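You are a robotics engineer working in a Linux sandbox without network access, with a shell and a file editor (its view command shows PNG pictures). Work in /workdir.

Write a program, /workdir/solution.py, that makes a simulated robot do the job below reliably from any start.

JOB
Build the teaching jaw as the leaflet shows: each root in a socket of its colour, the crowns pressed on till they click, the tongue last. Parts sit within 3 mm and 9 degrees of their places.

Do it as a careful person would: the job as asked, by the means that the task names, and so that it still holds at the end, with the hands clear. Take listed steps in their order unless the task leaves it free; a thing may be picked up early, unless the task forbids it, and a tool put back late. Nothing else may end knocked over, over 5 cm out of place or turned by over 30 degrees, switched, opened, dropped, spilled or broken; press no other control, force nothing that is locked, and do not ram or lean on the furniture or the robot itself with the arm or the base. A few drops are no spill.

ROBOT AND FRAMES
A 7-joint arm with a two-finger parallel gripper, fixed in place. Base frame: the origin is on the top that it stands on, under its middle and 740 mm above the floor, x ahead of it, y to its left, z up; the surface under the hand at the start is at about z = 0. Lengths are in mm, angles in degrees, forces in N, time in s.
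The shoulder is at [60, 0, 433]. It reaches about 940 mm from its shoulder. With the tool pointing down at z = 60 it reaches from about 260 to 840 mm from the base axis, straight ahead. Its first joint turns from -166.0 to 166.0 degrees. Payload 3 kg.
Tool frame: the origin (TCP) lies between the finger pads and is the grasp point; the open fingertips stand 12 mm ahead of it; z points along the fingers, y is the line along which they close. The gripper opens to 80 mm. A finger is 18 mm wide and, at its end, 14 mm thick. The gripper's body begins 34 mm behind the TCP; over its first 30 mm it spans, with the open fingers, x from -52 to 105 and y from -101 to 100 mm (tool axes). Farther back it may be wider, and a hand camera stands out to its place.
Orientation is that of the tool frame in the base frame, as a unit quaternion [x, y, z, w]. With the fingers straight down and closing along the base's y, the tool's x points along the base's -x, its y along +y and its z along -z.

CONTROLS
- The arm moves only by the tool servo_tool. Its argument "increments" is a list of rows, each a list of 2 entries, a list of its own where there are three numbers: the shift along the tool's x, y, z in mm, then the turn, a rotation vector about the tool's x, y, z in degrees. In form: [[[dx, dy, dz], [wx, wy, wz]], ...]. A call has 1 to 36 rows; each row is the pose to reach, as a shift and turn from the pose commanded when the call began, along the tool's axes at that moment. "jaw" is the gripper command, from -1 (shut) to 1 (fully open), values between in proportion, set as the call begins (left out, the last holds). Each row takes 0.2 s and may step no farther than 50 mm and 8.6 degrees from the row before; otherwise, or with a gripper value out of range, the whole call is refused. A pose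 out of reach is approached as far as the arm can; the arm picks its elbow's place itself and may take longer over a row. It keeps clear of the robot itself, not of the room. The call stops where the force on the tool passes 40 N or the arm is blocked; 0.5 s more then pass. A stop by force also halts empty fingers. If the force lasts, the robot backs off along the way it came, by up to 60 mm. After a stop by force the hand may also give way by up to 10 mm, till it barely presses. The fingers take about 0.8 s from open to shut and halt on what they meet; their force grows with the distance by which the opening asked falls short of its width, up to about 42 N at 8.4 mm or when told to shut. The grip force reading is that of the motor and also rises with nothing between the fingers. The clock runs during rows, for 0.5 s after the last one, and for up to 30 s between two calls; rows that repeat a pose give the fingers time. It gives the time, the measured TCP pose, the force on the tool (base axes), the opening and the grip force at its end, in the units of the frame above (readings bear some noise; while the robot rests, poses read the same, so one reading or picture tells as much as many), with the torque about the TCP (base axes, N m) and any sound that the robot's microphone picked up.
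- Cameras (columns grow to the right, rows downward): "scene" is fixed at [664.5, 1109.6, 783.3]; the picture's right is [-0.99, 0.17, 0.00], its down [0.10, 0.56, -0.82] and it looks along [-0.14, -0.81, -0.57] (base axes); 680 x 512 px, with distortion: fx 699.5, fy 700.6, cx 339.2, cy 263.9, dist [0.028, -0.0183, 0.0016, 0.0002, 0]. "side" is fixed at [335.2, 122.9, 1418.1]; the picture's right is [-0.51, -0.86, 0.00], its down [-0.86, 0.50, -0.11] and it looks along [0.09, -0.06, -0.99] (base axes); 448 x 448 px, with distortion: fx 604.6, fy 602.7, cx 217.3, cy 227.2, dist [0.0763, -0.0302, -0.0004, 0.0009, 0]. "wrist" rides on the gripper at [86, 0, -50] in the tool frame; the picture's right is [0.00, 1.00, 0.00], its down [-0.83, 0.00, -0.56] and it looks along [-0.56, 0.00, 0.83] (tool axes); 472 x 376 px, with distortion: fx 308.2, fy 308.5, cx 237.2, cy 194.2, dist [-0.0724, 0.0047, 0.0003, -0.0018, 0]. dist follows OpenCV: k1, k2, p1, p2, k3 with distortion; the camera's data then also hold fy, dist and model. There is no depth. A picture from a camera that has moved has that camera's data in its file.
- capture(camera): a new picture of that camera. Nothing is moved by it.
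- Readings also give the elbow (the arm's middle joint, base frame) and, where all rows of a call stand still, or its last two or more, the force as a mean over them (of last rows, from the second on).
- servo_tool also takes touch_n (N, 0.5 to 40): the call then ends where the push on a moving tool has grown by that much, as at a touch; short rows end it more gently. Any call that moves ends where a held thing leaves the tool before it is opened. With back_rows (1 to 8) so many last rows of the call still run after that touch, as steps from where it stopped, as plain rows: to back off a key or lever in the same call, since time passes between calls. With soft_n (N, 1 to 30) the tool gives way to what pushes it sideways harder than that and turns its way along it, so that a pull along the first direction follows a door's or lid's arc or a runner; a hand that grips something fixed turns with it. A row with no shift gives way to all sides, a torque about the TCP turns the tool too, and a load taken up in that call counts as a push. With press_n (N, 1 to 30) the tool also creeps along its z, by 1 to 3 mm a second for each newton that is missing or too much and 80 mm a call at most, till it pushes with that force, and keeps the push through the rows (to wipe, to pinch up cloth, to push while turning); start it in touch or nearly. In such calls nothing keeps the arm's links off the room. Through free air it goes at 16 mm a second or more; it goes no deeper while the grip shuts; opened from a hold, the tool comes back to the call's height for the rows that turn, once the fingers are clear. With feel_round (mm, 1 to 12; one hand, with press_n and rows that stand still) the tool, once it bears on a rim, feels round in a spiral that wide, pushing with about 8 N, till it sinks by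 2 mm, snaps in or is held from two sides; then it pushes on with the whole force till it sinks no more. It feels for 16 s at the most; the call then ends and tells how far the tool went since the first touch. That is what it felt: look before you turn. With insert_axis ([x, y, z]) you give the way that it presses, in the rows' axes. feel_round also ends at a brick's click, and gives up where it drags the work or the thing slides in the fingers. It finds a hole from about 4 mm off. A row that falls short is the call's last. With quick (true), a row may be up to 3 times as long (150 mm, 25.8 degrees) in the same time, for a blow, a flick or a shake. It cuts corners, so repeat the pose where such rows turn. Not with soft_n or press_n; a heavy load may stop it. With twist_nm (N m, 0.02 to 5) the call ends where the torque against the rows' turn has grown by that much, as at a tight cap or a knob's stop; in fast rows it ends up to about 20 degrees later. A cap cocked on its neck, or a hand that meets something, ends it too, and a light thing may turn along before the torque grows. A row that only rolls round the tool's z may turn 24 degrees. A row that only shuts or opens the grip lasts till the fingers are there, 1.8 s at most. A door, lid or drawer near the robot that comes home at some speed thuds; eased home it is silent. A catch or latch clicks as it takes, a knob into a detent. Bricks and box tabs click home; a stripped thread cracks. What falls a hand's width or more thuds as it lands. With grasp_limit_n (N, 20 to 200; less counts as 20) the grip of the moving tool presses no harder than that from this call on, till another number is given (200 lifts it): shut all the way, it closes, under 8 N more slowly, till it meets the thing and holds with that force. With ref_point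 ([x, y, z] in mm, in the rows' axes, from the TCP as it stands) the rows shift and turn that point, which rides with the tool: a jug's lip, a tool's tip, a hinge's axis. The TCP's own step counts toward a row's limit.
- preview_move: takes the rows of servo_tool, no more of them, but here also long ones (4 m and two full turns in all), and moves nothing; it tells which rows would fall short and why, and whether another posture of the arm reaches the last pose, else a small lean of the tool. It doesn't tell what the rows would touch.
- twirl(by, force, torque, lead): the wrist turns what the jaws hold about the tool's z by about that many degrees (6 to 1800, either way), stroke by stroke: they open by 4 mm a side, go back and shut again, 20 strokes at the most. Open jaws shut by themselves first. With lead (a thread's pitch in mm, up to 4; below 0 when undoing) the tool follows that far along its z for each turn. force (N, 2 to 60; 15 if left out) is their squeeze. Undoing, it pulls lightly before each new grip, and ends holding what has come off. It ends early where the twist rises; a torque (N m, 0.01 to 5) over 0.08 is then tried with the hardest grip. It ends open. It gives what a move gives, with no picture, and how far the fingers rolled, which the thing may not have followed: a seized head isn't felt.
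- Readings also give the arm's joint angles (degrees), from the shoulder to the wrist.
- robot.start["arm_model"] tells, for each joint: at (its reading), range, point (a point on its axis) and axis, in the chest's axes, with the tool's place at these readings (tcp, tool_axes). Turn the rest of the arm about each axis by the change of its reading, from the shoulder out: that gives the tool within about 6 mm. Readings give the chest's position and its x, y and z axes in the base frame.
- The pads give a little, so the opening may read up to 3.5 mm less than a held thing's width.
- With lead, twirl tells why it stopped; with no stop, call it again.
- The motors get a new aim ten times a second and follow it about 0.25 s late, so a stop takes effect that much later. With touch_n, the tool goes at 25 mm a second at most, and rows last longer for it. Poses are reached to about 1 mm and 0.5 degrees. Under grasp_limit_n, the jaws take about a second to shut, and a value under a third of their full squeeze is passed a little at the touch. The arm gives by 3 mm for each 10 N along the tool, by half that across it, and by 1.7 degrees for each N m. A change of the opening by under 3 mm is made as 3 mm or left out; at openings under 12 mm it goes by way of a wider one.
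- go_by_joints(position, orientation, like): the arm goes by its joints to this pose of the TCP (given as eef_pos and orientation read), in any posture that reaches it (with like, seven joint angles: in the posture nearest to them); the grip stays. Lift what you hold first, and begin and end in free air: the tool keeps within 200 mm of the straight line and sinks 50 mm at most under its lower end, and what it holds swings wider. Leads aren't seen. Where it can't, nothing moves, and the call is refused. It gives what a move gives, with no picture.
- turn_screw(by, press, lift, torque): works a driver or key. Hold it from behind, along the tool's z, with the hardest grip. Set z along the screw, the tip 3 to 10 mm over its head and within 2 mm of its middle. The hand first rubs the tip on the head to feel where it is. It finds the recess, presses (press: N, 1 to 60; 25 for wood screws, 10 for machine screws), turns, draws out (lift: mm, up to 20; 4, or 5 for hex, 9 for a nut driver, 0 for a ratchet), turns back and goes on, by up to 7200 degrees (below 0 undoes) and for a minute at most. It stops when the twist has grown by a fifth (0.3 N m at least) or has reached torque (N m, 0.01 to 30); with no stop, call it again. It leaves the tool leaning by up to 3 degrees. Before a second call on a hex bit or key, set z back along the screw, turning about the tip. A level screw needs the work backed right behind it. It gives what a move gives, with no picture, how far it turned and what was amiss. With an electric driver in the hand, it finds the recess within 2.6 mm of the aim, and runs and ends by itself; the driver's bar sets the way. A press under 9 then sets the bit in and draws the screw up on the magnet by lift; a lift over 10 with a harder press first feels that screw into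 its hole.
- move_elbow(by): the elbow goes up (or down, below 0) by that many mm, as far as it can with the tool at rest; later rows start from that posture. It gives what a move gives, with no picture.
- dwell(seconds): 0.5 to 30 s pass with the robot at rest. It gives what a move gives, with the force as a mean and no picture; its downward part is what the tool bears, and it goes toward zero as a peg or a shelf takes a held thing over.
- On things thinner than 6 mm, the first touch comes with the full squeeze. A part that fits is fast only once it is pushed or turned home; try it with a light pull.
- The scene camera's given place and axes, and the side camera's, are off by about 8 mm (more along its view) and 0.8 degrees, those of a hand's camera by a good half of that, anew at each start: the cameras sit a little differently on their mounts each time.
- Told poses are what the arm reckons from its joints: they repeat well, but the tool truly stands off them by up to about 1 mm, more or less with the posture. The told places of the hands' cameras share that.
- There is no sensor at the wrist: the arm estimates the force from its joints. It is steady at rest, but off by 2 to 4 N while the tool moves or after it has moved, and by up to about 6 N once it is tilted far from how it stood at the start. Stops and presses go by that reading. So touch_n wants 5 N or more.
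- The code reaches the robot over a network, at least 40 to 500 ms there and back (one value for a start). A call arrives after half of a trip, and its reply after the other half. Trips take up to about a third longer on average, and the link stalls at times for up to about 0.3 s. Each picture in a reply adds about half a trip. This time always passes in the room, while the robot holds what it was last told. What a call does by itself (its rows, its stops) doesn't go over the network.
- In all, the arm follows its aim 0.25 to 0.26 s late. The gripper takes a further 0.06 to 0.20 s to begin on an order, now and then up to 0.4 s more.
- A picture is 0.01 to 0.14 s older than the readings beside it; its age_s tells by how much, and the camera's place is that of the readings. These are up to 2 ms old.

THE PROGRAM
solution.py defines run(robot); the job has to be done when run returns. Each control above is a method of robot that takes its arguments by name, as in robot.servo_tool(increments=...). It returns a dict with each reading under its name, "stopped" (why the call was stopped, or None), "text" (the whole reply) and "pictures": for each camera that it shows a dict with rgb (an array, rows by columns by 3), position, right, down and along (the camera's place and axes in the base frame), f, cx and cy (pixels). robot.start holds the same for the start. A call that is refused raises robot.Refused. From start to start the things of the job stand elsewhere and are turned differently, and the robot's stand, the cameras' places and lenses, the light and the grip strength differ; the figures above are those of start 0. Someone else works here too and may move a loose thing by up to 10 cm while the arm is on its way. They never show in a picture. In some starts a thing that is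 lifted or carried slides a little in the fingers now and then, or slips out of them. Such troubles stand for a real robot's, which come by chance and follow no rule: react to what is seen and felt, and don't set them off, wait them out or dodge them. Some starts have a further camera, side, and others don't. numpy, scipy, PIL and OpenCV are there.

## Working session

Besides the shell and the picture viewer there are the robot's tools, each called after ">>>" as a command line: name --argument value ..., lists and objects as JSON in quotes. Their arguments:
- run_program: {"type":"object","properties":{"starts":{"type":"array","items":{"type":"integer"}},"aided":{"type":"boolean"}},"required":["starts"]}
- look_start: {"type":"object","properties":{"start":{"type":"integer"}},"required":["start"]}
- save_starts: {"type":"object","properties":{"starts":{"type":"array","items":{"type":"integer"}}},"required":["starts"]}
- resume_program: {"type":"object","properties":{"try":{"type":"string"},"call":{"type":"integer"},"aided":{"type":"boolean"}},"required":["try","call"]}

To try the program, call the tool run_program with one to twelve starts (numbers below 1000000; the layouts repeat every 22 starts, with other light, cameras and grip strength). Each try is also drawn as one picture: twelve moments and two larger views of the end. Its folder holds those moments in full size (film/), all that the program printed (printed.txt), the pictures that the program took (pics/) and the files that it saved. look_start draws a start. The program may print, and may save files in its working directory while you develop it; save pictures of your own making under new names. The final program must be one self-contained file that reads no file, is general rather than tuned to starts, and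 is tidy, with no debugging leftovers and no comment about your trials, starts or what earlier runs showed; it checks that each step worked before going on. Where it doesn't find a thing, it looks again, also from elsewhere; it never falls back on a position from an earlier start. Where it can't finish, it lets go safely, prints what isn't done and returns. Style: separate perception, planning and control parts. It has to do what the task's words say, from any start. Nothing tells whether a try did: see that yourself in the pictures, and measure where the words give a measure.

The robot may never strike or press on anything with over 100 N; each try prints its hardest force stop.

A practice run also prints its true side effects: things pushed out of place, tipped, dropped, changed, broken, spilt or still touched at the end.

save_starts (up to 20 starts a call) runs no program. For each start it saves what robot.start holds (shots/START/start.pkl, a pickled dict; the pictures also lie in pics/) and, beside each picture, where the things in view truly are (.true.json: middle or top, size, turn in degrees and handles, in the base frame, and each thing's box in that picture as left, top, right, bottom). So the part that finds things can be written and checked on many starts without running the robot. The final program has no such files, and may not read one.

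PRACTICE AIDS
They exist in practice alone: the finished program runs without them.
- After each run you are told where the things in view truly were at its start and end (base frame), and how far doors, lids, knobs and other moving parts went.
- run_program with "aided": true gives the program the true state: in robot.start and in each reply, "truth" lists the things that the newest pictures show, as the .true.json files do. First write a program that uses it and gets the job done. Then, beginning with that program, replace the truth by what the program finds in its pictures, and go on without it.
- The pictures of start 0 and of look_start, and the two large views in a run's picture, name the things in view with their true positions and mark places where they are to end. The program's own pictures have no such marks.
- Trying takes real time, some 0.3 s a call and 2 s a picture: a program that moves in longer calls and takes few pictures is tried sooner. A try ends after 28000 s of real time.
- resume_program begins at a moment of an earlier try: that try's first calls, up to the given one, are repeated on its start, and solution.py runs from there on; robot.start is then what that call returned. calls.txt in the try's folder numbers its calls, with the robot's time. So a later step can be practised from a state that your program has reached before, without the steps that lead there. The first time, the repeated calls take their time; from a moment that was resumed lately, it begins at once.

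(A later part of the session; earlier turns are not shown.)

View /workdir/v/a.png

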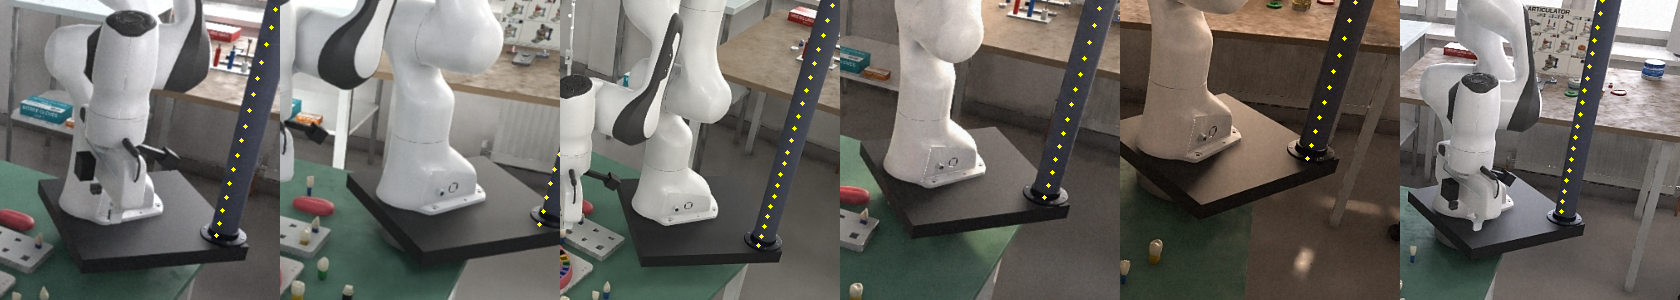

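>>> run_program --starts '[11,12,13,14,15,16,17,18,19,20,21]' --aided true

```text
start 11: the program ran to its end; ended at 49 s after 37 calls; force stops 0; side effects: none; picture: runs/011_start11/film.png
truly, at the start (base frame, mm): teaching jaw middle [483.0, 82.0, 22.0], turned -133.0 degrees; model incisor middle [269.0, 71.0, 25.0], turned -7.0 degrees; model incisor middle [302.0, 115.0, 25.0], turned -40.0 degrees; model canine middle [415.0, 318.0, 27.0], turned -73.0 degrees; model premolar middle [620.0, 323.0, 25.0], turned -138.0 degrees; model premolar middle [277.0, 7.0, 29.0], turned 133.0 degrees; model molar stump middle [338.0, 257.0, 20.0], turned 153.0 degrees; model molar middle [325.0, -276.0, 24.0], turned -125.0 degrees; model wisdom tooth middle [883.0, 225.0, 23.0], turned 57.0 degrees; model incisor middle [425.0, -163.0, 25.0], turned -149.0 degrees; model incisor middle [459.0, -109.0, 25.0], turned 161.0 degrees; model canine middle [451.0, -258.0, 27.0], turned -146.0 degrees; model premolar middle [398.0, 237.0, 25.0], turned -167.0 degrees; model premolar stump middle [348.0, -69.0, 24.0], turned -137.0 degrees; model molar middle [551.0, 384.0, 24.0], turned 126.0 degrees; model implant middle [791.0, 222.0, 20.0], turned -36.0 degrees
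truly, at the end (base frame, mm): teaching jaw middle [483.0, 82.0, 22.0], turned -133.0 degrees; model incisor middle [269.0, 71.0, 25.0], turned -7.0 degrees; model incisor middle [302.0, 115.0, 25.0], turned -40.0 degrees; model canine middle [415.0, 318.0, 27.0], turned -73.0 degrees; model premolar middle [620.0, 323.0, 25.0], turned -138.0 degrees; model premolar middle [277.0, 7.0, 29.0], turned 133.0 degrees; model molar stump middle [338.0, 257.0, 20.0], turned 153.0 degrees; model molar middle [325.0, -276.0, 24.0], turned -125.0 degrees; model wisdom tooth middle [883.0, 225.0, 23.0], turned 57.0 degrees; model incisor middle [425.0, -163.0, 25.0], turned -149.0 degrees; model incisor middle [459.0, -109.0, 25.0], turned 161.0 degrees; model canine middle [451.0, -258.0, 27.0], turned -146.0 degrees; model premolar middle [398.0, 237.0, 25.0], turned -167.0 degrees; model premolar stump middle [348.0, -69.0, 24.0], turned -137.0 degrees; model molar middle [551.0, 384.0, 24.0], turned 126.0 degrees; model implant middle [791.0, 222.0, 20.0], turned -36.0 degrees
cpu 2.010797003

start 12: the program ran to its end; ended at 63 s after 37 calls; force stops 0; side effects: none; picture: runs/011_start12/film.png
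truly, at the start (base frame, mm): teaching jaw middle [485.0, 60.0, 22.0], turned -135.0 degrees; model incisor middle [325.0, 233.0, 25.0], turned -13.0 degrees; model incisor middle [276.0, 19.0, 27.0], turned 146.0 degrees; model canine middle [821.0, 208.0, 27.0], turned 96.0 degrees; model premolar middle [784.0, 170.0, 25.0], turned 167.0 degrees; model premolar middle [451.0, -265.0, 25.0], turned -52.0 degrees; model molar stump middle [686.0, 449.0, 20.0], turned 39.0 degrees; model molar middle [349.0, -120.0, 28.0], turned -43.0 degrees; model wisdom tooth middle [530.0, 437.0, 23.0], turned -17.0 degrees; model incisor middle [381.0, -178.0, 25.0], turned 169.0 degrees; model incisor middle [282.0, -106.0, 25.0], turned -36.0 degrees; model canine middle [238.0, -209.0, 27.0], turned 170.0 degrees; model premolar middle [396.0, 278.0, 25.0], turned 51.0 degrees; model premolar stump middle [348.0, -45.0, 24.0], turned -133.0 degrees; model molar middle [678.0, 107.0, 24.0], turned -66.0 degrees; model implant middle [719.0, 252.0, 20.0], turned 134.0 degrees
truly, at the end (base frame, mm): teaching jaw middle [485.0, 60.0, 22.0], turned -135.0 degrees; model incisor middle [325.0, 233.0, 25.0], turned -13.0 degrees; model incisor middle [276.0, 19.0, 27.0], turned 146.0 degrees; model canine middle [821.0, 208.0, 27.0], turned 96.0 degrees; model premolar middle [784.0, 170.0, 25.0], turned 167.0 degrees; model premolar middle [451.0, -265.0, 25.0], turned -52.0 degrees; model molar stump middle [686.0, 449.0, 20.0], turned 39.0 degrees; model molar middle [349.0, -120.0, 28.0], turned -43.0 degrees; model wisdom tooth middle [530.0, 437.0, 23.0], turned -17.0 degrees; model incisor middle [381.0, -178.0, 25.0], turned 169.0 degrees; model incisor middle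 [282.0, -106.0, 25.0], turned -36.0 degrees; model canine middle [238.0, -209.0, 27.0], turned 170.0 degrees; model premolar middle [396.0, 278.0, 25.0], turned 51.0 degrees; model premolar stump middle [348.0, -45.0, 24.0], turned -133.0 degrees; model molar middle [678.0, 107.0, 24.0], turned -66.0 degrees; model implant middle [719.0, 252.0, 20.0], turned 134.0 degrees
cpu 1.995176815

start 13: the program ran to its end; ended at 56 s after 37 calls; force stops 0; side effects: none; picture: runs/011_start13/film.png
truly, at the start (base frame, mm): teaching jaw middle [460.0, 253.0, 22.0], turned -132.0 degrees; model incisor middle [249.0, 276.0, 25.0], turned -93.0 degrees; model incisor middle [294.0, 140.0, 29.0], turned -45.0 degrees; model canine middle [729.0, 498.0, 27.0], turned -48.0 degrees; model premolar middle [763.0, 352.0, 25.0], turned 35.0 degrees; model premolar middle [388.0, -59.0, 25.0], turned -176.0 degrees; model molar stump middle [255.0, 344.0, 20.0], turned 99.0 degrees; model molar middle [267.0, -105.0, 24.0], turned -34.0 degrees; model wisdom tooth middle [832.0, 357.0, 23.0], turned -124.0 degrees; model incisor middle [368.0, 65.0, 29.0], turned 56.0 degrees; model incisor middle [293.0, 65.0, 29.0], turned 135.0 degrees; model canine middle [204.0, 253.0, 27.0], turned 168.0 degrees; model premolar middle [750.0, 303.0, 25.0], turned -147.0 degrees; model premolar stump middle [392.0, 12.0, 20.0], turned 121.0 degrees; model molar middle [376.0, 455.0, 24.0], turned 159.0 degrees; model implant middle [654.0, 284.0, 20.0], turned -145.0 degrees
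truly, at the end (base frame, mm): teaching jaw middle [460.0, 253.0, 22.0], turned -132.0 degrees; model incisor middle [249.0, 276.0, 25.0], turned -93.0 degrees; model incisor middle [294.0, 140.0, 29.0], turned -45.0 degrees; model canine middle [729.0, 498.0, 27.0], turned -48.0 degrees; model premolar middle [763.0, 352.0, 25.0], turned 35.0 degrees; model premolar middle [388.0, -59.0, 25.0], turned -176.0 degrees; model molar stump middle [255.0, 344.0, 20.0], turned 99.0 degrees; model molar middle [267.0, -105.0, 24.0], turned -34.0 degrees; model wisdom tooth middle [832.0, 357.0, 23.0], turned -124.0 degrees; model incisor middle [368.0, 65.0, 29.0], turned 56.0 degrees; model incisor middle [293.0, 65.0, 29.0], turned 135.0 degrees; model canine middle [204.0, 253.0, 27.0], turned 168.0 degrees; model premolar middle [750.0, 303.0, 25.0], turned -147.0 degrees; model premolar stump middle [392.0, 12.0, 20.0], turned 121.0 degrees; model molar middle [376.0, 455.0, 24.0], turned 159.0 degrees; model implant middle [654.0, 284.0, 20.0], turned -145.0 degrees
cpu 2.014659782

start 14: the program ran to its end; ended at 65 s after 39 calls; force stops 0; side effects: none; picture: runs/011_start14/film.png
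truly, at the start (base frame, mm): teaching jaw middle [409.0, 142.0, 22.0], turned -135.0 degrees; model incisor middle [318.0, 26.0, 25.0], turned -167.0 degrees; model incisor middle [235.0, 252.0, 25.0], turned -82.0 degrees; model canine middle [591.0, 294.0, 31.0], turned 49.0 degrees; model premolar middle [725.0, 242.0, 25.0], turned 180.0 degrees; model premolar middle [345.0, 296.0, 25.0], turned 45.0 degrees; model molar stump middle [298.0, 318.0, 20.0], turned 93.0 degrees; model molar middle [324.0, -123.0, 24.0], turned -54.0 degrees; model wisdom tooth middle [741.0, 437.0, 23.0], turned 57.0 degrees; model incisor middle [267.0, 278.0, 25.0], turned 156.0 degrees; model incisor middle [257.0, -41.0, 29.0], turned 135.0 degrees; model canine middle [332.0, -40.0, 31.0], turned -135.0 degrees; model premolar middle [638.0, 343.0, 25.0], turned -158.0 degrees; model premolar stump middle [366.0, -75.0, 20.0], turned -18.0 degrees; model molar middle [677.0, 377.0, 24.0], turned 140.0 degrees; model implant middle [423.0, 340.0, 11.0], turned -62.0 degrees
truly, at the end (base frame, mm): teaching jaw middle [409.0, 142.0, 22.0], turned -135.0 degrees; model incisor middle [318.0, 26.0, 25.0], turned -167.0 degrees; model incisor middle [235.0, 252.0, 25.0], turned -82.0 degrees; model canine middle [591.0, 294.0, 31.0], turned 49.0 degrees; model premolar middle [725.0, 242.0, 25.0], turned 180.0 degrees; model premolar middle [345.0, 296.0, 25.0], turned 45.0 degrees; model molar stump middle [298.0, 318.0, 20.0], turned 93.0 degrees; model molar middle [324.0, -123.0, 24.0], turned -54.0 degrees; model wisdom tooth middle [741.0, 437.0, 23.0], turned 57.0 degrees; model incisor middle [267.0, 278.0, 25.0], turned 156.0 degrees; model incisor middle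 [257.0, -41.0, 29.0], turned 135.0 degrees; model canine middle [332.0, -40.0, 31.0], turned -135.0 degrees; model premolar middle [638.0, 343.0, 25.0], turned -158.0 degrees; model premolar stump middle [366.0, -75.0, 20.0], turned -18.0 degrees; model molar middle [677.0, 377.0, 24.0], turned 140.0 degrees; model implant middle [423.0, 340.0, 11.0], turned -62.0 degrees
cpu 2.0522426

start 15: the program ran to its end; ended at 52 s after 38 calls; force stops 0; side effects: none; picture: runs/011_start15/film.png
truly, at the start (base frame, mm): teaching jaw middle [486.0, 60.0, 22.0], turned -136.0 degrees; model incisor middle [211.0, 14.0, 29.0], turned -133.0 degrees; model incisor middle [375.0, -125.0, 25.0], turned -170.0 degrees; model canine middle [601.0, 157.0, 27.0], turned -19.0 degrees; model premolar middle [817.0, 128.0, 25.0], turned -19.0 degrees; model premolar middle [395.0, 194.0, 25.0], turned -88.0 degrees; model molar stump middle [635.0, 359.0, 20.0], turned -88.0 degrees; model molar middle [367.0, -279.0, 24.0], turned -135.0 degrees; model wisdom tooth middle [805.0, 382.0, 23.0], turned 135.0 degrees; model incisor middle [287.0, 222.0, 25.0], turned -60.0 degrees; model incisor middle [301.0, 132.0, 25.0], turned -172.0 degrees; model canine middle [362.0, -54.0, 31.0], turned -133.0 degrees; model premolar middle [488.0, 302.0, 25.0], turned 83.0 degrees; model premolar stump middle [431.0, -145.0, 20.0], turned 20.0 degrees; model molar middle [702.0, 462.0, 24.0], turned -6.0 degrees; model implant middle [665.0, 297.0, 20.0], turned 84.0 degrees
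truly, at the end (base frame, mm): teaching jaw middle [486.0, 60.0, 22.0], turned -136.0 degrees; model incisor middle [211.0, 14.0, 29.0], turned -133.0 degrees; model incisor middle [375.0, -125.0, 25.0], turned -170.0 degrees; model canine middle [601.0, 157.0, 27.0], turned -19.0 degrees; model premolar middle [817.0, 128.0, 25.0], turned -19.0 degrees; model premolar middle [395.0, 194.0, 25.0], turned -88.0 degrees; model molar stump middle [635.0, 359.0, 20.0], turned -88.0 degrees; model molar middle [367.0, -279.0, 24.0], turned -135.0 degrees; model wisdom tooth middle [805.0, 382.0, 23.0], turned 135.0 degrees; model incisor middle [287.0, 222.0, 25.0], turned -60.0 degrees; model incisor middle [301.0, 132.0, 25.0], turned -172.0 degrees; model canine middle [362.0, -54.0, 31.0], turned -133.0 degrees; model premolar middle [488.0, 302.0, 25.0], turned 83.0 degrees; model premolar stump middle [431.0, -145.0, 20.0], turned 20.0 degrees; model molar middle [702.0, 462.0, 24.0], turned -6.0 degrees; model implant middle [665.0, 297.0, 20.0], turned 84.0 degrees
cpu 1.997522771

start 16: the program ran to its end; ended at 73 s after 40 calls; force stops 0; side effects: none; picture: runs/011_start16/film.png
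truly, at the start (base frame, mm): teaching jaw middle [289.0, 290.0, 22.0], turned -90.0 degrees; model incisor middle [418.0, 131.0, 25.0], turned -18.0 degrees; model incisor middle [233.0, 139.0, 25.0], turned -99.0 degrees; model canine middle [95.0, 434.0, 27.0], turned -63.0 degrees; model premolar middle [478.0, 676.0, 25.0], turned -144.0 degrees; model premolar middle [474.0, 61.0, 25.0], turned -32.0 degrees; model molar stump middle [415.0, 561.0, 20.0], turned -94.0 degrees; model molar middle [363.0, 53.0, 28.0], turned 0.0 degrees; model wisdom tooth middle [272.0, 656.0, 23.0], turned -39.0 degrees; model incisor middle [62.0, 292.0, 25.0], turned -120.0 degrees; model incisor middle [141.0, 273.0, 25.0], turned -87.0 degrees; model canine middle [363.0, 107.0, 31.0], turned -90.0 degrees; model premolar middle [245.0, 515.0, 29.0], turned -2.0 degrees; model premolar stump middle [426.0, 34.0, 20.0], turned -57.0 degrees; model molar middle [411.0, 489.0, 24.0], turned 9.0 degrees; model implant middle [140.0, 686.0, 20.0], turned 134.0 degrees
truly, at the end (base frame, mm): teaching jaw middle [289.0, 290.0, 22.0], turned -90.0 degrees; model incisor middle [418.0, 131.0, 25.0], turned -18.0 degrees; model incisor middle [233.0, 139.0, 25.0], turned -99.0 degrees; model canine middle [95.0, 434.0, 27.0], turned -63.0 degrees; model premolar middle [478.0, 676.0, 25.0], turned -144.0 degrees; model premolar middle [474.0, 61.0, 25.0], turned -32.0 degrees; model molar stump middle [415.0, 561.0, 20.0], turned -94.0 degrees; model molar middle [363.0, 53.0, 28.0], turned 0.0 degrees; model wisdom tooth middle [272.0, 656.0, 23.0], turned -39.0 degrees; model incisor middle [62.0, 292.0, 25.0], turned -120.0 degrees; model incisor middle [141.0, 273.0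, 25.0], turned -87.0 degrees; model canine middle [363.0, 107.0, 31.0], turned -90.0 degrees; model premolar middle [245.0, 515.0, 29.0], turned -2.0 degrees; model premolar stump middle [426.0, 34.0, 20.0], turned -57.0 degrees; model molar middle [411.0, 489.0, 24.0], turned 9.0 degrees; model implant middle [140.0, 686.0, 20.0], turned 134.0 degrees
cpu 1.980459061

start 17: the program ran to its end; ended at 51 s after 37 calls; force stops 0; side effects: none; picture: runs/011_start17/film.png
truly, at the start (base frame, mm): teaching jaw middle [490.0, 76.0, 22.0], turned -139.0 degrees; model incisor middle [329.0, 201.0, 25.0], turned -151.0 degrees; model incisor middle [426.0, -85.0, 25.0], turned 174.0 degrees; model canine middle [855.0, 304.0, 27.0], turned -62.0 degrees; model premolar middle [830.0, 83.0, 25.0], turned 44.0 degrees; model premolar middle [293.0, 0.0, 29.0], turned 135.0 degrees; model molar stump middle [757.0, 164.0, 20.0], turned 49.0 degrees; model molar middle [440.0, -136.0, 24.0], turned -130.0 degrees; model wisdom tooth middle [433.0, 275.0, 23.0], turned 118.0 degrees; model incisor middle [383.0, -212.0, 25.0], turned -84.0 degrees; model incisor middle [400.0, 204.0, 25.0], turned 14.0 degrees; model canine middle [282.0, 166.0, 27.0], turned -178.0 degrees; model premolar middle [485.0, 331.0, 25.0], turned 87.0 degrees; model premolar stump middle [366.0, -74.0, 24.0], turned -135.0 degrees; model molar middle [731.0, 259.0, 24.0], turned 150.0 degrees; model implant middle [776.0, 116.0, 20.0], turned 17.0 degrees
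truly, at the end (base frame, mm): teaching jaw middle [490.0, 76.0, 22.0], turned -139.0 degrees; model incisor middle [329.0, 201.0, 25.0], turned -151.0 degrees; model incisor middle [426.0, -85.0, 25.0], turned 174.0 degrees; model canine middle [855.0, 304.0, 27.0], turned -62.0 degrees; model premolar middle [830.0, 83.0, 25.0], turned 44.0 degrees; model premolar middle [293.0, 0.0, 29.0], turned 135.0 degrees; model molar stump middle [757.0, 164.0, 20.0], turned 49.0 degrees; model molar middle [440.0, -136.0, 24.0], turned -130.0 degrees; model wisdom tooth middle [433.0, 275.0, 23.0], turned 118.0 degrees; model incisor middle [383.0, -212.0, 25.0], turned -84.0 degrees; model incisor middle [400.0, 204.0, 25.0], turned 14.0 degrees; model canine middle [282.0, 166.0, 27.0], turned -178.0 degrees; model premolar middle [485.0, 331.0, 25.0], turned 87.0 degrees; model premolar stump middle [366.0, -74.0, 24.0], turned -135.0 degrees; model molar middle [731.0, 259.0, 24.0], turned 150.0 degrees; model implant middle [776.0, 116.0, 20.0], turned 17.0 degrees
cpu 2.009707799

start 18: the program ran to its end; ended at 49 s after 37 calls; force stops 0; side effects: none; picture: runs/011_start18/film.png
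truly, at the start (base frame, mm): teaching jaw middle [452.0, 184.0, 22.0], turned -131.0 degrees; model incisor middle [199.0, 75.0, 29.0], turned -129.0 degrees; model incisor middle [302.0, -139.0, 25.0], turned 60.0 degrees; model canine middle [472.0, 423.0, 27.0], turned -125.0 degrees; model premolar middle [752.0, 247.0, 25.0], turned -76.0 degrees; model premolar middle [289.0, 307.0, 25.0], turned 112.0 degrees; model molar stump middle [570.0, 478.0, 20.0], turned 167.0 degrees; model molar middle [320.0, -23.0, 28.0], turned -39.0 degrees; model wisdom tooth middle [681.0, 358.0, 23.0], turned 177.0 degrees; model incisor middle [448.0, -47.0, 25.0], turned 120.0 degrees; model incisor middle [334.0, -111.0, 25.0], turned -141.0 degrees; model canine middle [405.0, -62.0, 27.0], turned -38.0 degrees; model premolar middle [406.0, 406.0, 25.0], turned -158.0 degrees; model premolar stump middle [351.0, 318.0, 20.0], turned 33.0 degrees; model molar middle [673.0, 429.0, 24.0], turned 74.0 degrees; model implant middle [398.0, 473.0, 20.0], turned 114.0 degrees
truly, at the end (base frame, mm): teaching jaw middle [452.0, 184.0, 22.0], turned -131.0 degrees; model incisor middle [199.0, 75.0, 29.0], turned -129.0 degrees; model incisor middle [302.0, -139.0, 25.0], turned 60.0 degrees; model canine middle [472.0, 423.0, 27.0], turned -125.0 degrees; model premolar middle [752.0, 247.0, 25.0], turned -76.0 degrees; model premolar middle [289.0, 307.0, 25.0], turned 112.0 degrees; model molar stump middle [570.0, 478.0, 20.0], turned 167.0 degrees; model molar middle [320.0, -23.0, 28.0], turned -39.0 degrees; model wisdom tooth middle [681.0, 358.0, 23.0], turned 177.0 degrees; model incisor middle [448.0, -47.0, 25.0], turned 120.0 degrees; model incisor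 middle [334.0, -111.0, 25.0], turned -141.0 degrees; model canine middle [405.0, -62.0, 27.0], turned -38.0 degrees; model premolar middle [406.0, 406.0, 25.0], turned -158.0 degrees; model premolar stump middle [351.0, 318.0, 20.0], turned 33.0 degrees; model molar middle [673.0, 429.0, 24.0], turned 74.0 degrees; model implant middle [398.0, 473.0, 20.0], turned 114.0 degrees
cpu 1.978226755

start 19: the program ran to its end; ended at 51 s after 37 calls; force stops 0; side effects: none; picture: runs/011_start19/film.png
truly, at the start (base frame, mm): teaching jaw middle [474.0, 122.0, 22.0], turned -135.0 degrees; model incisor middle [341.0, -216.0, 25.0], turned -51.0 degrees; model incisor middle [371.0, 276.0, 25.0], turned -42.0 degrees; model canine middle [526.0, 419.0, 27.0], turned -139.0 degrees; model premolar middle [740.0, 232.0, 25.0], turned -20.0 degrees; model premolar middle [235.0, 212.0, 25.0], turned -64.0 degrees; model molar stump middle [810.0, 262.0, 20.0], turned -179.0 degrees; model molar middle [365.0, -78.0, 28.0], turned -45.0 degrees; model wisdom tooth middle [411.0, 390.0, 23.0], turned 133.0 degrees; model incisor middle [308.0, -106.0, 25.0], turned -32.0 degrees; model incisor middle [315.0, 233.0, 25.0], turned -35.0 degrees; model canine middle [419.0, -168.0, 27.0], turned 20.0 degrees; model premolar middle [666.0, 402.0, 25.0], turned -125.0 degrees; model premolar stump middle [186.0, -146.0, 20.0], turned -145.0 degrees; model molar middle [861.0, 140.0, 24.0], turned 32.0 degrees; model implant middle [425.0, 314.0, 20.0], turned 58.0 degrees
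truly, at the end (base frame, mm): teaching jaw middle [474.0, 122.0, 22.0], turned -135.0 degrees; model incisor middle [341.0, -216.0, 25.0], turned -51.0 degrees; model incisor middle [371.0, 276.0, 25.0], turned -42.0 degrees; model canine middle [526.0, 419.0, 27.0], turned -139.0 degrees; model premolar middle [740.0, 232.0, 25.0], turned -20.0 degrees; model premolar middle [235.0, 212.0, 25.0], turned -64.0 degrees; model molar stump middle [810.0, 262.0, 20.0], turned -179.0 degrees; model molar middle [365.0, -78.0, 28.0], turned -45.0 degrees; model wisdom tooth middle [411.0, 390.0, 23.0], turned 133.0 degrees; model incisor middle [308.0, -106.0, 25.0], turned -32.0 degrees; model incisor middle [315.0, 233.0, 25.0], turned -35.0 degrees; model canine middle [419.0, -168.0, 27.0], turned 20.0 degrees; model premolar middle [666.0, 402.0, 25.0], turned -125.0 degrees; model premolar stump middle [186.0, -146.0, 20.0], turned -145.0 degrees; model molar middle [861.0, 140.0, 24.0], turned 32.0 degrees; model implant middle [425.0, 314.0, 20.0], turned 58.0 degrees
cpu 1.985074656

start 20: the program ran to its end; ended at 57 s after 37 calls; force stops 0; side effects: none; picture: runs/011_start20/film.png
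truly, at the start (base frame, mm): teaching jaw middle [418.0, 153.0, 22.0], turned -133.0 degrees; model incisor middle [345.0, -160.0, 25.0], turned 143.0 degrees; model incisor middle [223.0, 199.0, 25.0], turned -65.0 degrees; model canine middle [518.0, 293.0, 32.0], turned -117.0 degrees; model premolar middle [671.0, 325.0, 25.0], turned -152.0 degrees; model premolar middle [172.0, 206.0, 25.0], turned 140.0 degrees; model molar stump middle [362.0, 358.0, 20.0], turned -104.0 degrees; model molar middle [294.0, -78.0, 28.0], turned -45.0 degrees; model wisdom tooth middle [804.0, 386.0, 23.0], turned 38.0 degrees; model incisor middle [269.0, 90.0, 25.0], turned -141.0 degrees; model incisor middle [392.0, -31.0, 25.0], turned 139.0 degrees; model canine middle [321.0, 45.0, 8.0], turned -41.0 degrees; model premolar middle [634.0, 377.0, 25.0], turned 7.0 degrees; model premolar stump middle [291.0, 308.0, 20.0], turned -151.0 degrees; model molar middle [744.0, 230.0, 24.0], turned 148.0 degrees; model implant middle [410.0, 391.0, 20.0], turned -107.0 degrees
truly, at the end (base frame, mm): teaching jaw middle [418.0, 153.0, 22.0], turned -133.0 degrees; model incisor middle [345.0, -160.0, 25.0], turned 143.0 degrees; model incisor middle [223.0, 199.0, 25.0], turned -65.0 degrees; model canine middle [518.0, 293.0, 32.0], turned -117.0 degrees; model premolar middle [671.0, 325.0, 25.0], turned -152.0 degrees; model premolar middle [172.0, 206.0, 25.0], turned 140.0 degrees; model molar stump middle [362.0, 358.0, 20.0], turned -104.0 degrees; model molar middle [294.0, -78.0, 28.0], turned -45.0 degrees; model wisdom tooth middle [804.0, 386.0, 23.0], turned 38.0 degrees; model incisor middle [269.0, 90.0, 25.0], turned -141.0 degrees; model incisor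 middle [392.0, -31.0, 25.0], turned 139.0 degrees; model canine middle [321.0, 45.0, 8.0], turned -41.0 degrees; model premolar middle [634.0, 377.0, 25.0], turned 7.0 degrees; model premolar stump middle [291.0, 308.0, 20.0], turned -151.0 degrees; model molar middle [744.0, 230.0, 24.0], turned 148.0 degrees; model implant middle [410.0, 391.0, 20.0], turned -107.0 degrees
cpu 1.970435645

start 21: the program ran to its end; ended at 48 s after 37 calls; force stops 0; side effects: none; picture: runs/011_start21/film.png
truly, at the start (base frame, mm): teaching jaw middle [497.0, 149.0, 22.0], turned -137.0 degrees; model incisor middle [223.0, -33.0, 25.0], turned 77.0 degrees; model incisor middle [456.0, -30.0, 25.0], turned -35.0 degrees; model canine middle [533.0, 478.0, 27.0], turned 132.0 degrees; model premolar middle [800.0, 320.0, 25.0], turned -125.0 degrees; model premolar middle [197.0, 87.0, 29.0], turned 148.0 degrees; model molar stump middle [551.0, 330.0, 24.0], turned -135.0 degrees; model molar middle [311.0, 300.0, 24.0], turned -113.0 degrees; model wisdom tooth middle [391.0, 434.0, 23.0], turned -157.0 degrees; model incisor middle [297.0, 120.0, 25.0], turned -179.0 degrees; model incisor middle [440.0, -132.0, 25.0], turned 38.0 degrees; model canine middle [417.0, -71.0, 27.0], turned 20.0 degrees; model premolar middle [705.0, 352.0, 25.0], turned 24.0 degrees; model premolar stump middle [374.0, 44.0, 20.0], turned 17.0 degrees; model molar middle [762.0, 436.0, 24.0], turned -91.0 degrees; model implant middle [489.0, 439.0, 20.0], turned 65.0 degrees
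truly, at the end (base frame, mm): teaching jaw middle [497.0, 149.0, 22.0], turned -137.0 degrees; model incisor middle [223.0, -33.0, 25.0], turned 77.0 degrees; model incisor middle [456.0, -30.0, 25.0], turned -35.0 degrees; model canine middle [533.0, 478.0, 27.0], turned 132.0 degrees; model premolar middle [800.0, 320.0, 25.0], turned -125.0 degrees; model premolar middle [197.0, 87.0, 29.0], turned 148.0 degrees; model molar stump middle [551.0, 330.0, 24.0], turned -135.0 degrees; model molar middle [311.0, 300.0, 24.0], turned -113.0 degrees; model wisdom tooth middle [391.0, 434.0, 23.0], turned -157.0 degrees; model incisor middle [297.0, 120.0, 25.0], turned -179.0 degrees; model incisor middle [440.0, -132.0, 25.0], turned 38.0 degrees; model canine middle [417.0, -71.0, 27.0], turned 20.0 degrees; model premolar middle [705.0, 352.0, 25.0], turned 24.0 degrees; model premolar stump middle [374.0, 44.0, 20.0], turned 17.0 degrees; model molar middle [762.0, 436.0, 24.0], turned -91.0 degrees; model implant middle [489.0, 439.0, 20.0], turned 65.0 degrees
cpu 1.972433768
```

```bash
cd /workdir && ls && wc -l src/*.py && cat build.sh dbg_tail.py
```

```text
build.sh
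core0.py
crops.py
dbg_tail.py
exp.py
fake.py
fitjaw.py
fitshape.py
jawfit.pkl
jawfit16.pkl
m1.py
m2.py
pics
prog.py
rect.py
runs
shape_canine.json
shape_gold.json
shape_implant.json
shape_incisor.json
shape_molar.json
shape_mstump.json
shape_premolar.json
shape_pstump.json
shape_steel.json
shape_tongue.json
shape_white.json
shape_wisdom.json
shots
solution.py
src
start0
t_fit.py
t_jaw.py
t_kin.py
tl.py
v
xlib.py
   81 src/00_head.py
  164 src/10_shapes.py
  108 src/20_view.py
  135 src/21_fit.py
   45 src/22_find.py
   78 src/30_kin.py
  132 src/31_plan.py
   45 src/40_arm.py
   53 src/50_job.py
  841 total
#!/bin/sh
# prog.py = clean program; solution.py = prog + recording tail (dev) unless called with "final"
cd /workdir && cat src/[0-9]*.py > prog.py
if [ "$1" = final ]; then cp prog.py solution.py; else cat prog.py dbg_tail.py > solution.py; fi


# ---- development only
import pickle, time, traceback
_run, _LOG = run, []
class _Spy:
    def __init__(s, r): s._r = r; s.start = r.start; s.Refused = r.Refused; s.last = r.start
    def __getattr__(s, n):
        f = getattr(s._r, n)
        def g(**k):
            o = f(**k)
            if n == 'capture':
                p = dict(o['pictures'][k['camera']]); p['rgb'] = cv2.imencode('.png', p['rgb'])[1]
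                _LOG.append(dict(call=n, name=k['camera'], pic=p, truth=o.get('truth'), eef_pos=s.last['eef_pos'], orientation=s.last['orientation'], gap=s.last['finger_gap'], joints=s.last['joint angles'], clock=s.last['clock']))
            elif n != 'preview_move': s.last = o
            return o
        return g
def run(robot):
    try: _run(_Spy(robot))
    except Exception: print(traceback.format_exc()); raise
    finally:
        pickle.dump(dict(log=_LOG, start={k: v for k, v in robot.start.items()}), open('log.pkl', 'wb')); print('cpu', time.process_time())
```

```bash
cd /workdir && cat src/00_head.py src/10_shapes.py
```

```text
"""Builds the teaching jaw: roots into their sockets, crowns pressed on, the tongue last.

The file has five parts: the kit's shapes, perception, planning, control and the job itself.
Lengths are in mm, angles in degrees, and poses are 4 x 4 matrices in the base frame.
"""
import functools
import itertools
from dataclasses import dataclass

import cv2
import numpy as np
from scipy import ndimage
from scipy.spatial.transform import Rotation

UP = np.array([0.0, 0.0, 1.0])


def pose(position=(0, 0, 0), turn=(0, 0, 0)):
    """Pose from a position and a rotation vector."""
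    T = np.eye(4)
    T[:3, :3] = cv2.Rodrigues(np.radians(np.asarray(turn, float)))[0]
    T[:3, 3] = position
    return T


def flat(x, y, z, yaw):
    """Upright pose, turned by yaw about the vertical."""
    return pose((x, y, z), (0, 0, yaw))


def shifted(T, by):
    """The pose moved along the base axes."""
    return pose(by) @ T


def inverse(T):
    inv = np.eye(4)
    inv[:3, :3] = T[:3, :3].T
    inv[:3, 3] = -T[:3, :3].T @ T[:3, 3]
    return inv


def place(T, points):
    return np.asarray(points, float) @ T[:3, :3].T + T[:3, 3]


def turn_of(T):
    return Rotation.from_matrix(T[:3, :3]).as_rotvec(degrees=True)


def yaw_of(T):
    return np.degrees(np.arctan2(T[1, 0], T[0, 0]))


def tilt_of(T):
    return np.degrees(np.arccos(np.clip(T[2, 2], -1, 1)))


def difference(A, B):
    """Distance and angle between two poses."""
    D = inverse(A) @ B
    return np.linalg.norm(D[:3, 3]), np.linalg.norm(turn_of(D))


def between(A, B, share):
    D = inverse(A) @ B
    return A @ pose(share * D[:3, 3], share * turn_of(D))


def wrap(angle, period=360):
    return (angle + period / 2) % period - period / 2


def unit(v):
    return v / np.maximum(np.linalg.norm(v, axis=-1, keepdims=True), 1e-9)


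def lattice(*axes):
    return np.stack(np.meshgrid(*axes, indexing="ij"), -1)



# ======================================================================================
# The kit: every thing is a set of convex pieces, each of one colour
# ======================================================================================

FACETS = unit(np.array([d for d in itertools.product((-1, 0, 1), repeat=3) if any(d)]
                       + [(x, y, 0) for x in (-2, -1, 1, 2) for y in (-2, -1, 1, 2) if abs(x) != abs(y)], float))


class Shape:
    def __init__(self, name, pieces):
        self.name = name
        self.colours = [colour for colour, _ in pieces]
        self.pieces = [corners for _, corners in pieces]
        self.bounds = np.array([(corners @ FACETS.T).max(0) for corners in self.pieces])
        self.corners = np.vstack(self.pieces)
        low, high = self.corners.min(0), self.corners.max(0)
        self.middle, self.half = (low + high) / 2, (high - low) / 2
        self.radius = np.linalg.norm(self.corners - self.middle, axis=1).max()


class Kind(Shape):
    """A part to be fitted: where it is held, where it goes and how hard it is pushed home."""

    def __init__(self, name, pieces, grip, places, foot=18.0, push=8, keyed=False):
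        super().__init__(name, pieces)
        self.grip, self.push, self.keyed = grip, push, keyed
        self.seats = [flat(x, y, foot, yaw) for x, y, yaw in places]


@dataclass(eq=False)
class Thing:
    shape: Shape
    pose: np.ndarray

    @property
    def middle(self):
        return place(self.pose, self.shape.middle)


def loft(z, x, y, power=2.0, taper=0.0, shift=0.0, corners=32):
    """Corners of a body through level rings, given their heights and half sizes; a high power squares them."""
    angle = (np.arange(corners) + 0.5) * 2 * np.pi / corners
    u, v = (np.sign(w) * np.abs(w) ** (2 / power) for w in (np.cos(angle), np.sin(angle)))
    z, x, y, shift = (column[:, None] for column in np.broadcast_arrays(np.atleast_1d(z), x, y, shift))
    return np.stack([u * (x - taper * v * y), shift + v * y, z + 0 * u], -1).reshape(-1, 3)


def block(x, y, z):
    return lattice(x, y, z).reshape(-1, 3).astype(float)


def root(colour, x, y, taper=0.0):
    inset = np.array([2.5, 1.2, 0, 0])
    return [(colour, loft([0, 2.4, 7, 24.6], x - inset, y - inset, 14, taper, corners=16))]


def cusps(colour, x, y, base, top, size):
    heights = [base, (base + 3 * top) / 4, top]
    hill = loft(heights, size[0] * np.array([1, 0.52, 0.18]), size[1] * np.array([1, 0.52, 0.18]), corners=12)
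    return [(colour, hill + (dx, dy, 0)) for dx in sorted({-x, x}) for dy in (-y, y)]


def molar_top(colour, base):
    body = loft(base + np.array([0, 3, 7, 11, 14.2]), [14.1, 15.3, 15.8, 15.6, 15.2],
                [13.2, 14.3, 14.8, 14.6, 14.2], 3.1)
    return [(colour, body)] + cusps(colour, 7.3, 7.0, base + 15, base + 18.2, (7.2, 7.0))


def premolar_top(colour, base):
    body = loft(base + np.array([0, 3, 6.5, 11.5, 16.5, 19.6]), [9.15, 9.96, 10.4, 10.6, 10.4, 9.6],
                [10.5, 11.4, 11.9, 12.1, 11.9, 11.6], 2.43)
    return [(colour, body)] + cusps(colour, 0, 7.2, base + 19.8, base + 23.5, (7.9, 5.4))


def stump(colour, collar, power, peg):
    return [(colour, loft([24.6, 27], *collar, power)),
            (colour, loft([27, 36.8, 38.5], peg[0] - np.array([0, 0, 1.1]), peg[1] - np.array([0, 0, 1.1]), 14,
                          corners=16))]


# The sockets along the arch: place (x, y, yaw) in the jaw's frame, colour, and half sizes and taper of the rim.
HALF_ARCH = [(-92.4, 54.6, -80.2), (-86.2, 23.2, -77.7), (-78.0, -9.7, -73.2), (-68.8, -36.5, -66.8),
             (-58.5, -57.3, -59.0), (-44.8, -75.05, -43.6), (-27.8, -86.3, -24.1), (-9.5, -91.25, -7.55)]
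ARCH = HALF_ARCH + [(-x, y, -yaw) for x, y, yaw in HALF_ARCH[::-1]]
ARCH_COLOURS = ("purple orange red yellow yellow green blue blue "
                "blue blue green yellow black orange metal purple").split()
RIM_SIZES = {"blue": (8.0, 9.85, 0.13), "green": (9.4, 11.55, 0.13), "yellow": (10.45, 12.45, 0),
             "black": (9.7, 11.3, 0), "orange": (15.15, 13.4, 0), "red": (14.95, 13.3, 0),
             "metal": (12.0, 10.45, 0), "purple": (13.3, 11.7, 0)}
RIM_HEIGHT, TRAY_HEIGHT, TRAY_FLOOR = 42.6, 18.0, 4.0


def sockets(colour):
    return [spot for spot, its in zip(ARCH, ARCH_COLOURS) if its == colour]


def gum():
    spots = [(-94.5, 71, -82)] + ARCH + [(94.5, 71, 82)]
    slices = [place(flat(x, y, 0, yaw), loft([8, 34, 42], 0, [21, 19, 15], 14, corners=8)) for x, y, yaw in spots]
    return [("pink", np.vstack(pair)) for pair in zip(slices, slices[1:])]


RIMS = Shape("socket rims", [
    (colour, place(flat(x, y, 0, yaw), loft(RIM_HEIGHT, *RIM_SIZES[colour][:2], 12, RIM_SIZES[colour][2])))
    for (x, y, yaw), colour in zip(ARCH, ARCH_COLOURS)])
JAW = Shape("jaw", [("grey", loft([0, 8], 120, 116, 24, shift=-2.5)),
                    ("pink", loft([8, 24, 27], [24.5, 24.5, 23], [46, 46, 44.5], 2.7, shift=21)),
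                    ("pink", loft([27, 36.5], 7, 20.4, 40, 0.105, 21, corners=8))] + gum())
TRAY = Shape("tray", [("grey", loft([0, TRAY_HEIGHT], 97.5, 52.5, 24))])
TRAY_HOLES = block([-69, -23, 23, 69], [-23, 23], [TRAY_FLOOR])
LEAFLET = Shape("leaflet", [("grey", place(pose(turn=(-28, 0, 0)), block([-210, 210], [0, 2], [0, 297])))])
STAND = Shape("stand", [("black", block([-200, 145], [-125, 215], [70, 100])),
                        ("grey", loft([0, 350], 90, 90) + (60, 0, 0)),
                        ("blue", loft([100, 1200], 40, 40) + (-150, 170, 0))])

INCISOR = Kind("incisor", root("blue", 4.7, 6.1, 0.135) + [("ivory", loft(
    [24.6, 27.5, 30, 34, 39, 44, 48, 49.7], [5.9, 6.6, 7.2, 7.7, 8.3, 8.5, 8.3, 7.6],
    [7.4, 8.4, 8.6, 8.4, 6.8, 4.3, 1.9, 0.9], 2.5, shift=[0, 0, 0, 0, -0.55, -1.3, -1.9, -1.8]))],
    37.0, sockets("blue"), keyed=True)
CANINE = Kind("canine", root("green", 5.9, 7.75, 0.13) + [("ivory", loft(
    [24.6, 27.5, 30, 35, 40, 44, 48, 51, 52.4], [7.3, 8.0, 8.6, 9.7, 10.1, 9.3, 6.6, 3.1, 0.5],
    [9.3, 10.25, 10.55, 10.3, 8.9, 6.9, 4.5, 2.5, 1.0], 2.45, shift=[0, 0, 0, 0, -0.3, -0.8, -1.3, -1.6, -1.9]))],
    37.0, sockets("green"), keyed=True)
PREMOLAR = Kind("premolar", root("yellow", 7.05, 8.45) + premolar_top("ivory", 24.5), 38.0, sockets("yellow"))
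MOLAR = Kind("molar", root("orange", 11.45, 9.8) + molar_top("ivory", 27.8), 38.0, sockets("orange"))
WISDOM = Kind("wisdom tooth", root("purple", 9.55, 8.05) + [("ivory", loft(
    [24.5, 27.5, 30, 34, 38, 40], [12.25, 13.4, 13.8, 13.9, 13.7, 13.4], [11.4, 12.45, 12.9, 13.0, 12.8, 12.45],
    3.05))] + cusps("ivory", 6.5, 6.4, 41.1, 44.2, (6.1, 5.9)), 38.0, sockets("purple"))
IMPLANT = Kind("implant", [("metal", loft([0, 2, 16], [5.2, 6.7, 6.7], [5.2, 6.7, 6.7], corners=16)),
                           ("metal", loft([16, 24.6], 8.6, 6.5, 14, corners=16))]
               + stump("metal", (13.8, 12.9), 3, (7.7, 6.25)), 40.5, sockets("metal"))
PREMOLAR_STUMP = Kind("premolar stump", root("black", 6.6, 8.1) + stump("ivory", (9.2, 10.5), 2.43, (5.65, 6.9)),
                      40.5, sockets("black"))
MOLAR_STUMP = Kind("molar stump", root("red", 11.4, 9.8) + stump("ivory", (13.8, 12.9), 3, (9.9, 8.95)),
                   40.5, sockets("red"))
WHITE_CROWN = Kind("white crown", molar_top("ivory", 0), 14.5, sockets("metal"), 45.0, 28)
STEEL_CROWN = Kind("steel crown", premolar_top("metal", -3), 14.5, sockets("black"), 45.0, 28)
GOLD_CROWN = Kind("gold crown", molar_top("gold", 0), 14.5, sockets("red"), 45.0, 28)
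TONGUE = Kind("tongue", [("pink", loft([0, 3, 8, 13, 18, 22, 24], [19, 22, 24, 23, 19, 13, 7],
                                       [43, 47, 48, 48, 43, 34, 22], 2.4, -0.05, corners=40))],
              15.0, [(0, 21, 0)], 27.0, 12, keyed=True)

# The leaflet's steps, in its order.
KINDS = [INCISOR, CANINE, PREMOLAR, MOLAR, WISDOM, IMPLANT, PREMOLAR_STUMP, MOLAR_STUMP,
         WHITE_CROWN, STEEL_CROWN, GOLD_CROWN, TONGUE]


def hand_balls(gap):
    """The hand as balls (x, y, z, radius) in the tool's frame; the fingers come first."""
    def balls(radius, x, y, z):
        points = block(x, y, z)
        return np.c_[points, np.full(len(points), radius)]

    finger = np.vstack([balls(2, [-7, -2.3, 2.3, 7], [2, 7, 12], [10, 5, 0]),
                        balls(4, [-5, 0, 5], [4, 12], [-6, -12]), balls(6, [-4, 4], [7, 18], [-20, -28])])
    finger[:, 1] += gap / 2
    return np.vstack([finger, finger * (1, -1, 1, 1),
                      balls(10, [-11, 11], np.linspace(-91, 91, 17), [-44]),
                      balls(26, [0], np.linspace(-76, 76, 7), [-62, -85]),
                      balls(7, [-46, -36], [-11, 0, 11], [-48, -60, -72]),
                      balls(18, [91], [-7, 7], [-58]), balls(14, [60], [0], [-78]),
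                      balls(50, [0], [0], [-125, -165]), balls(58, [0], [0], [-205, -245])])
```

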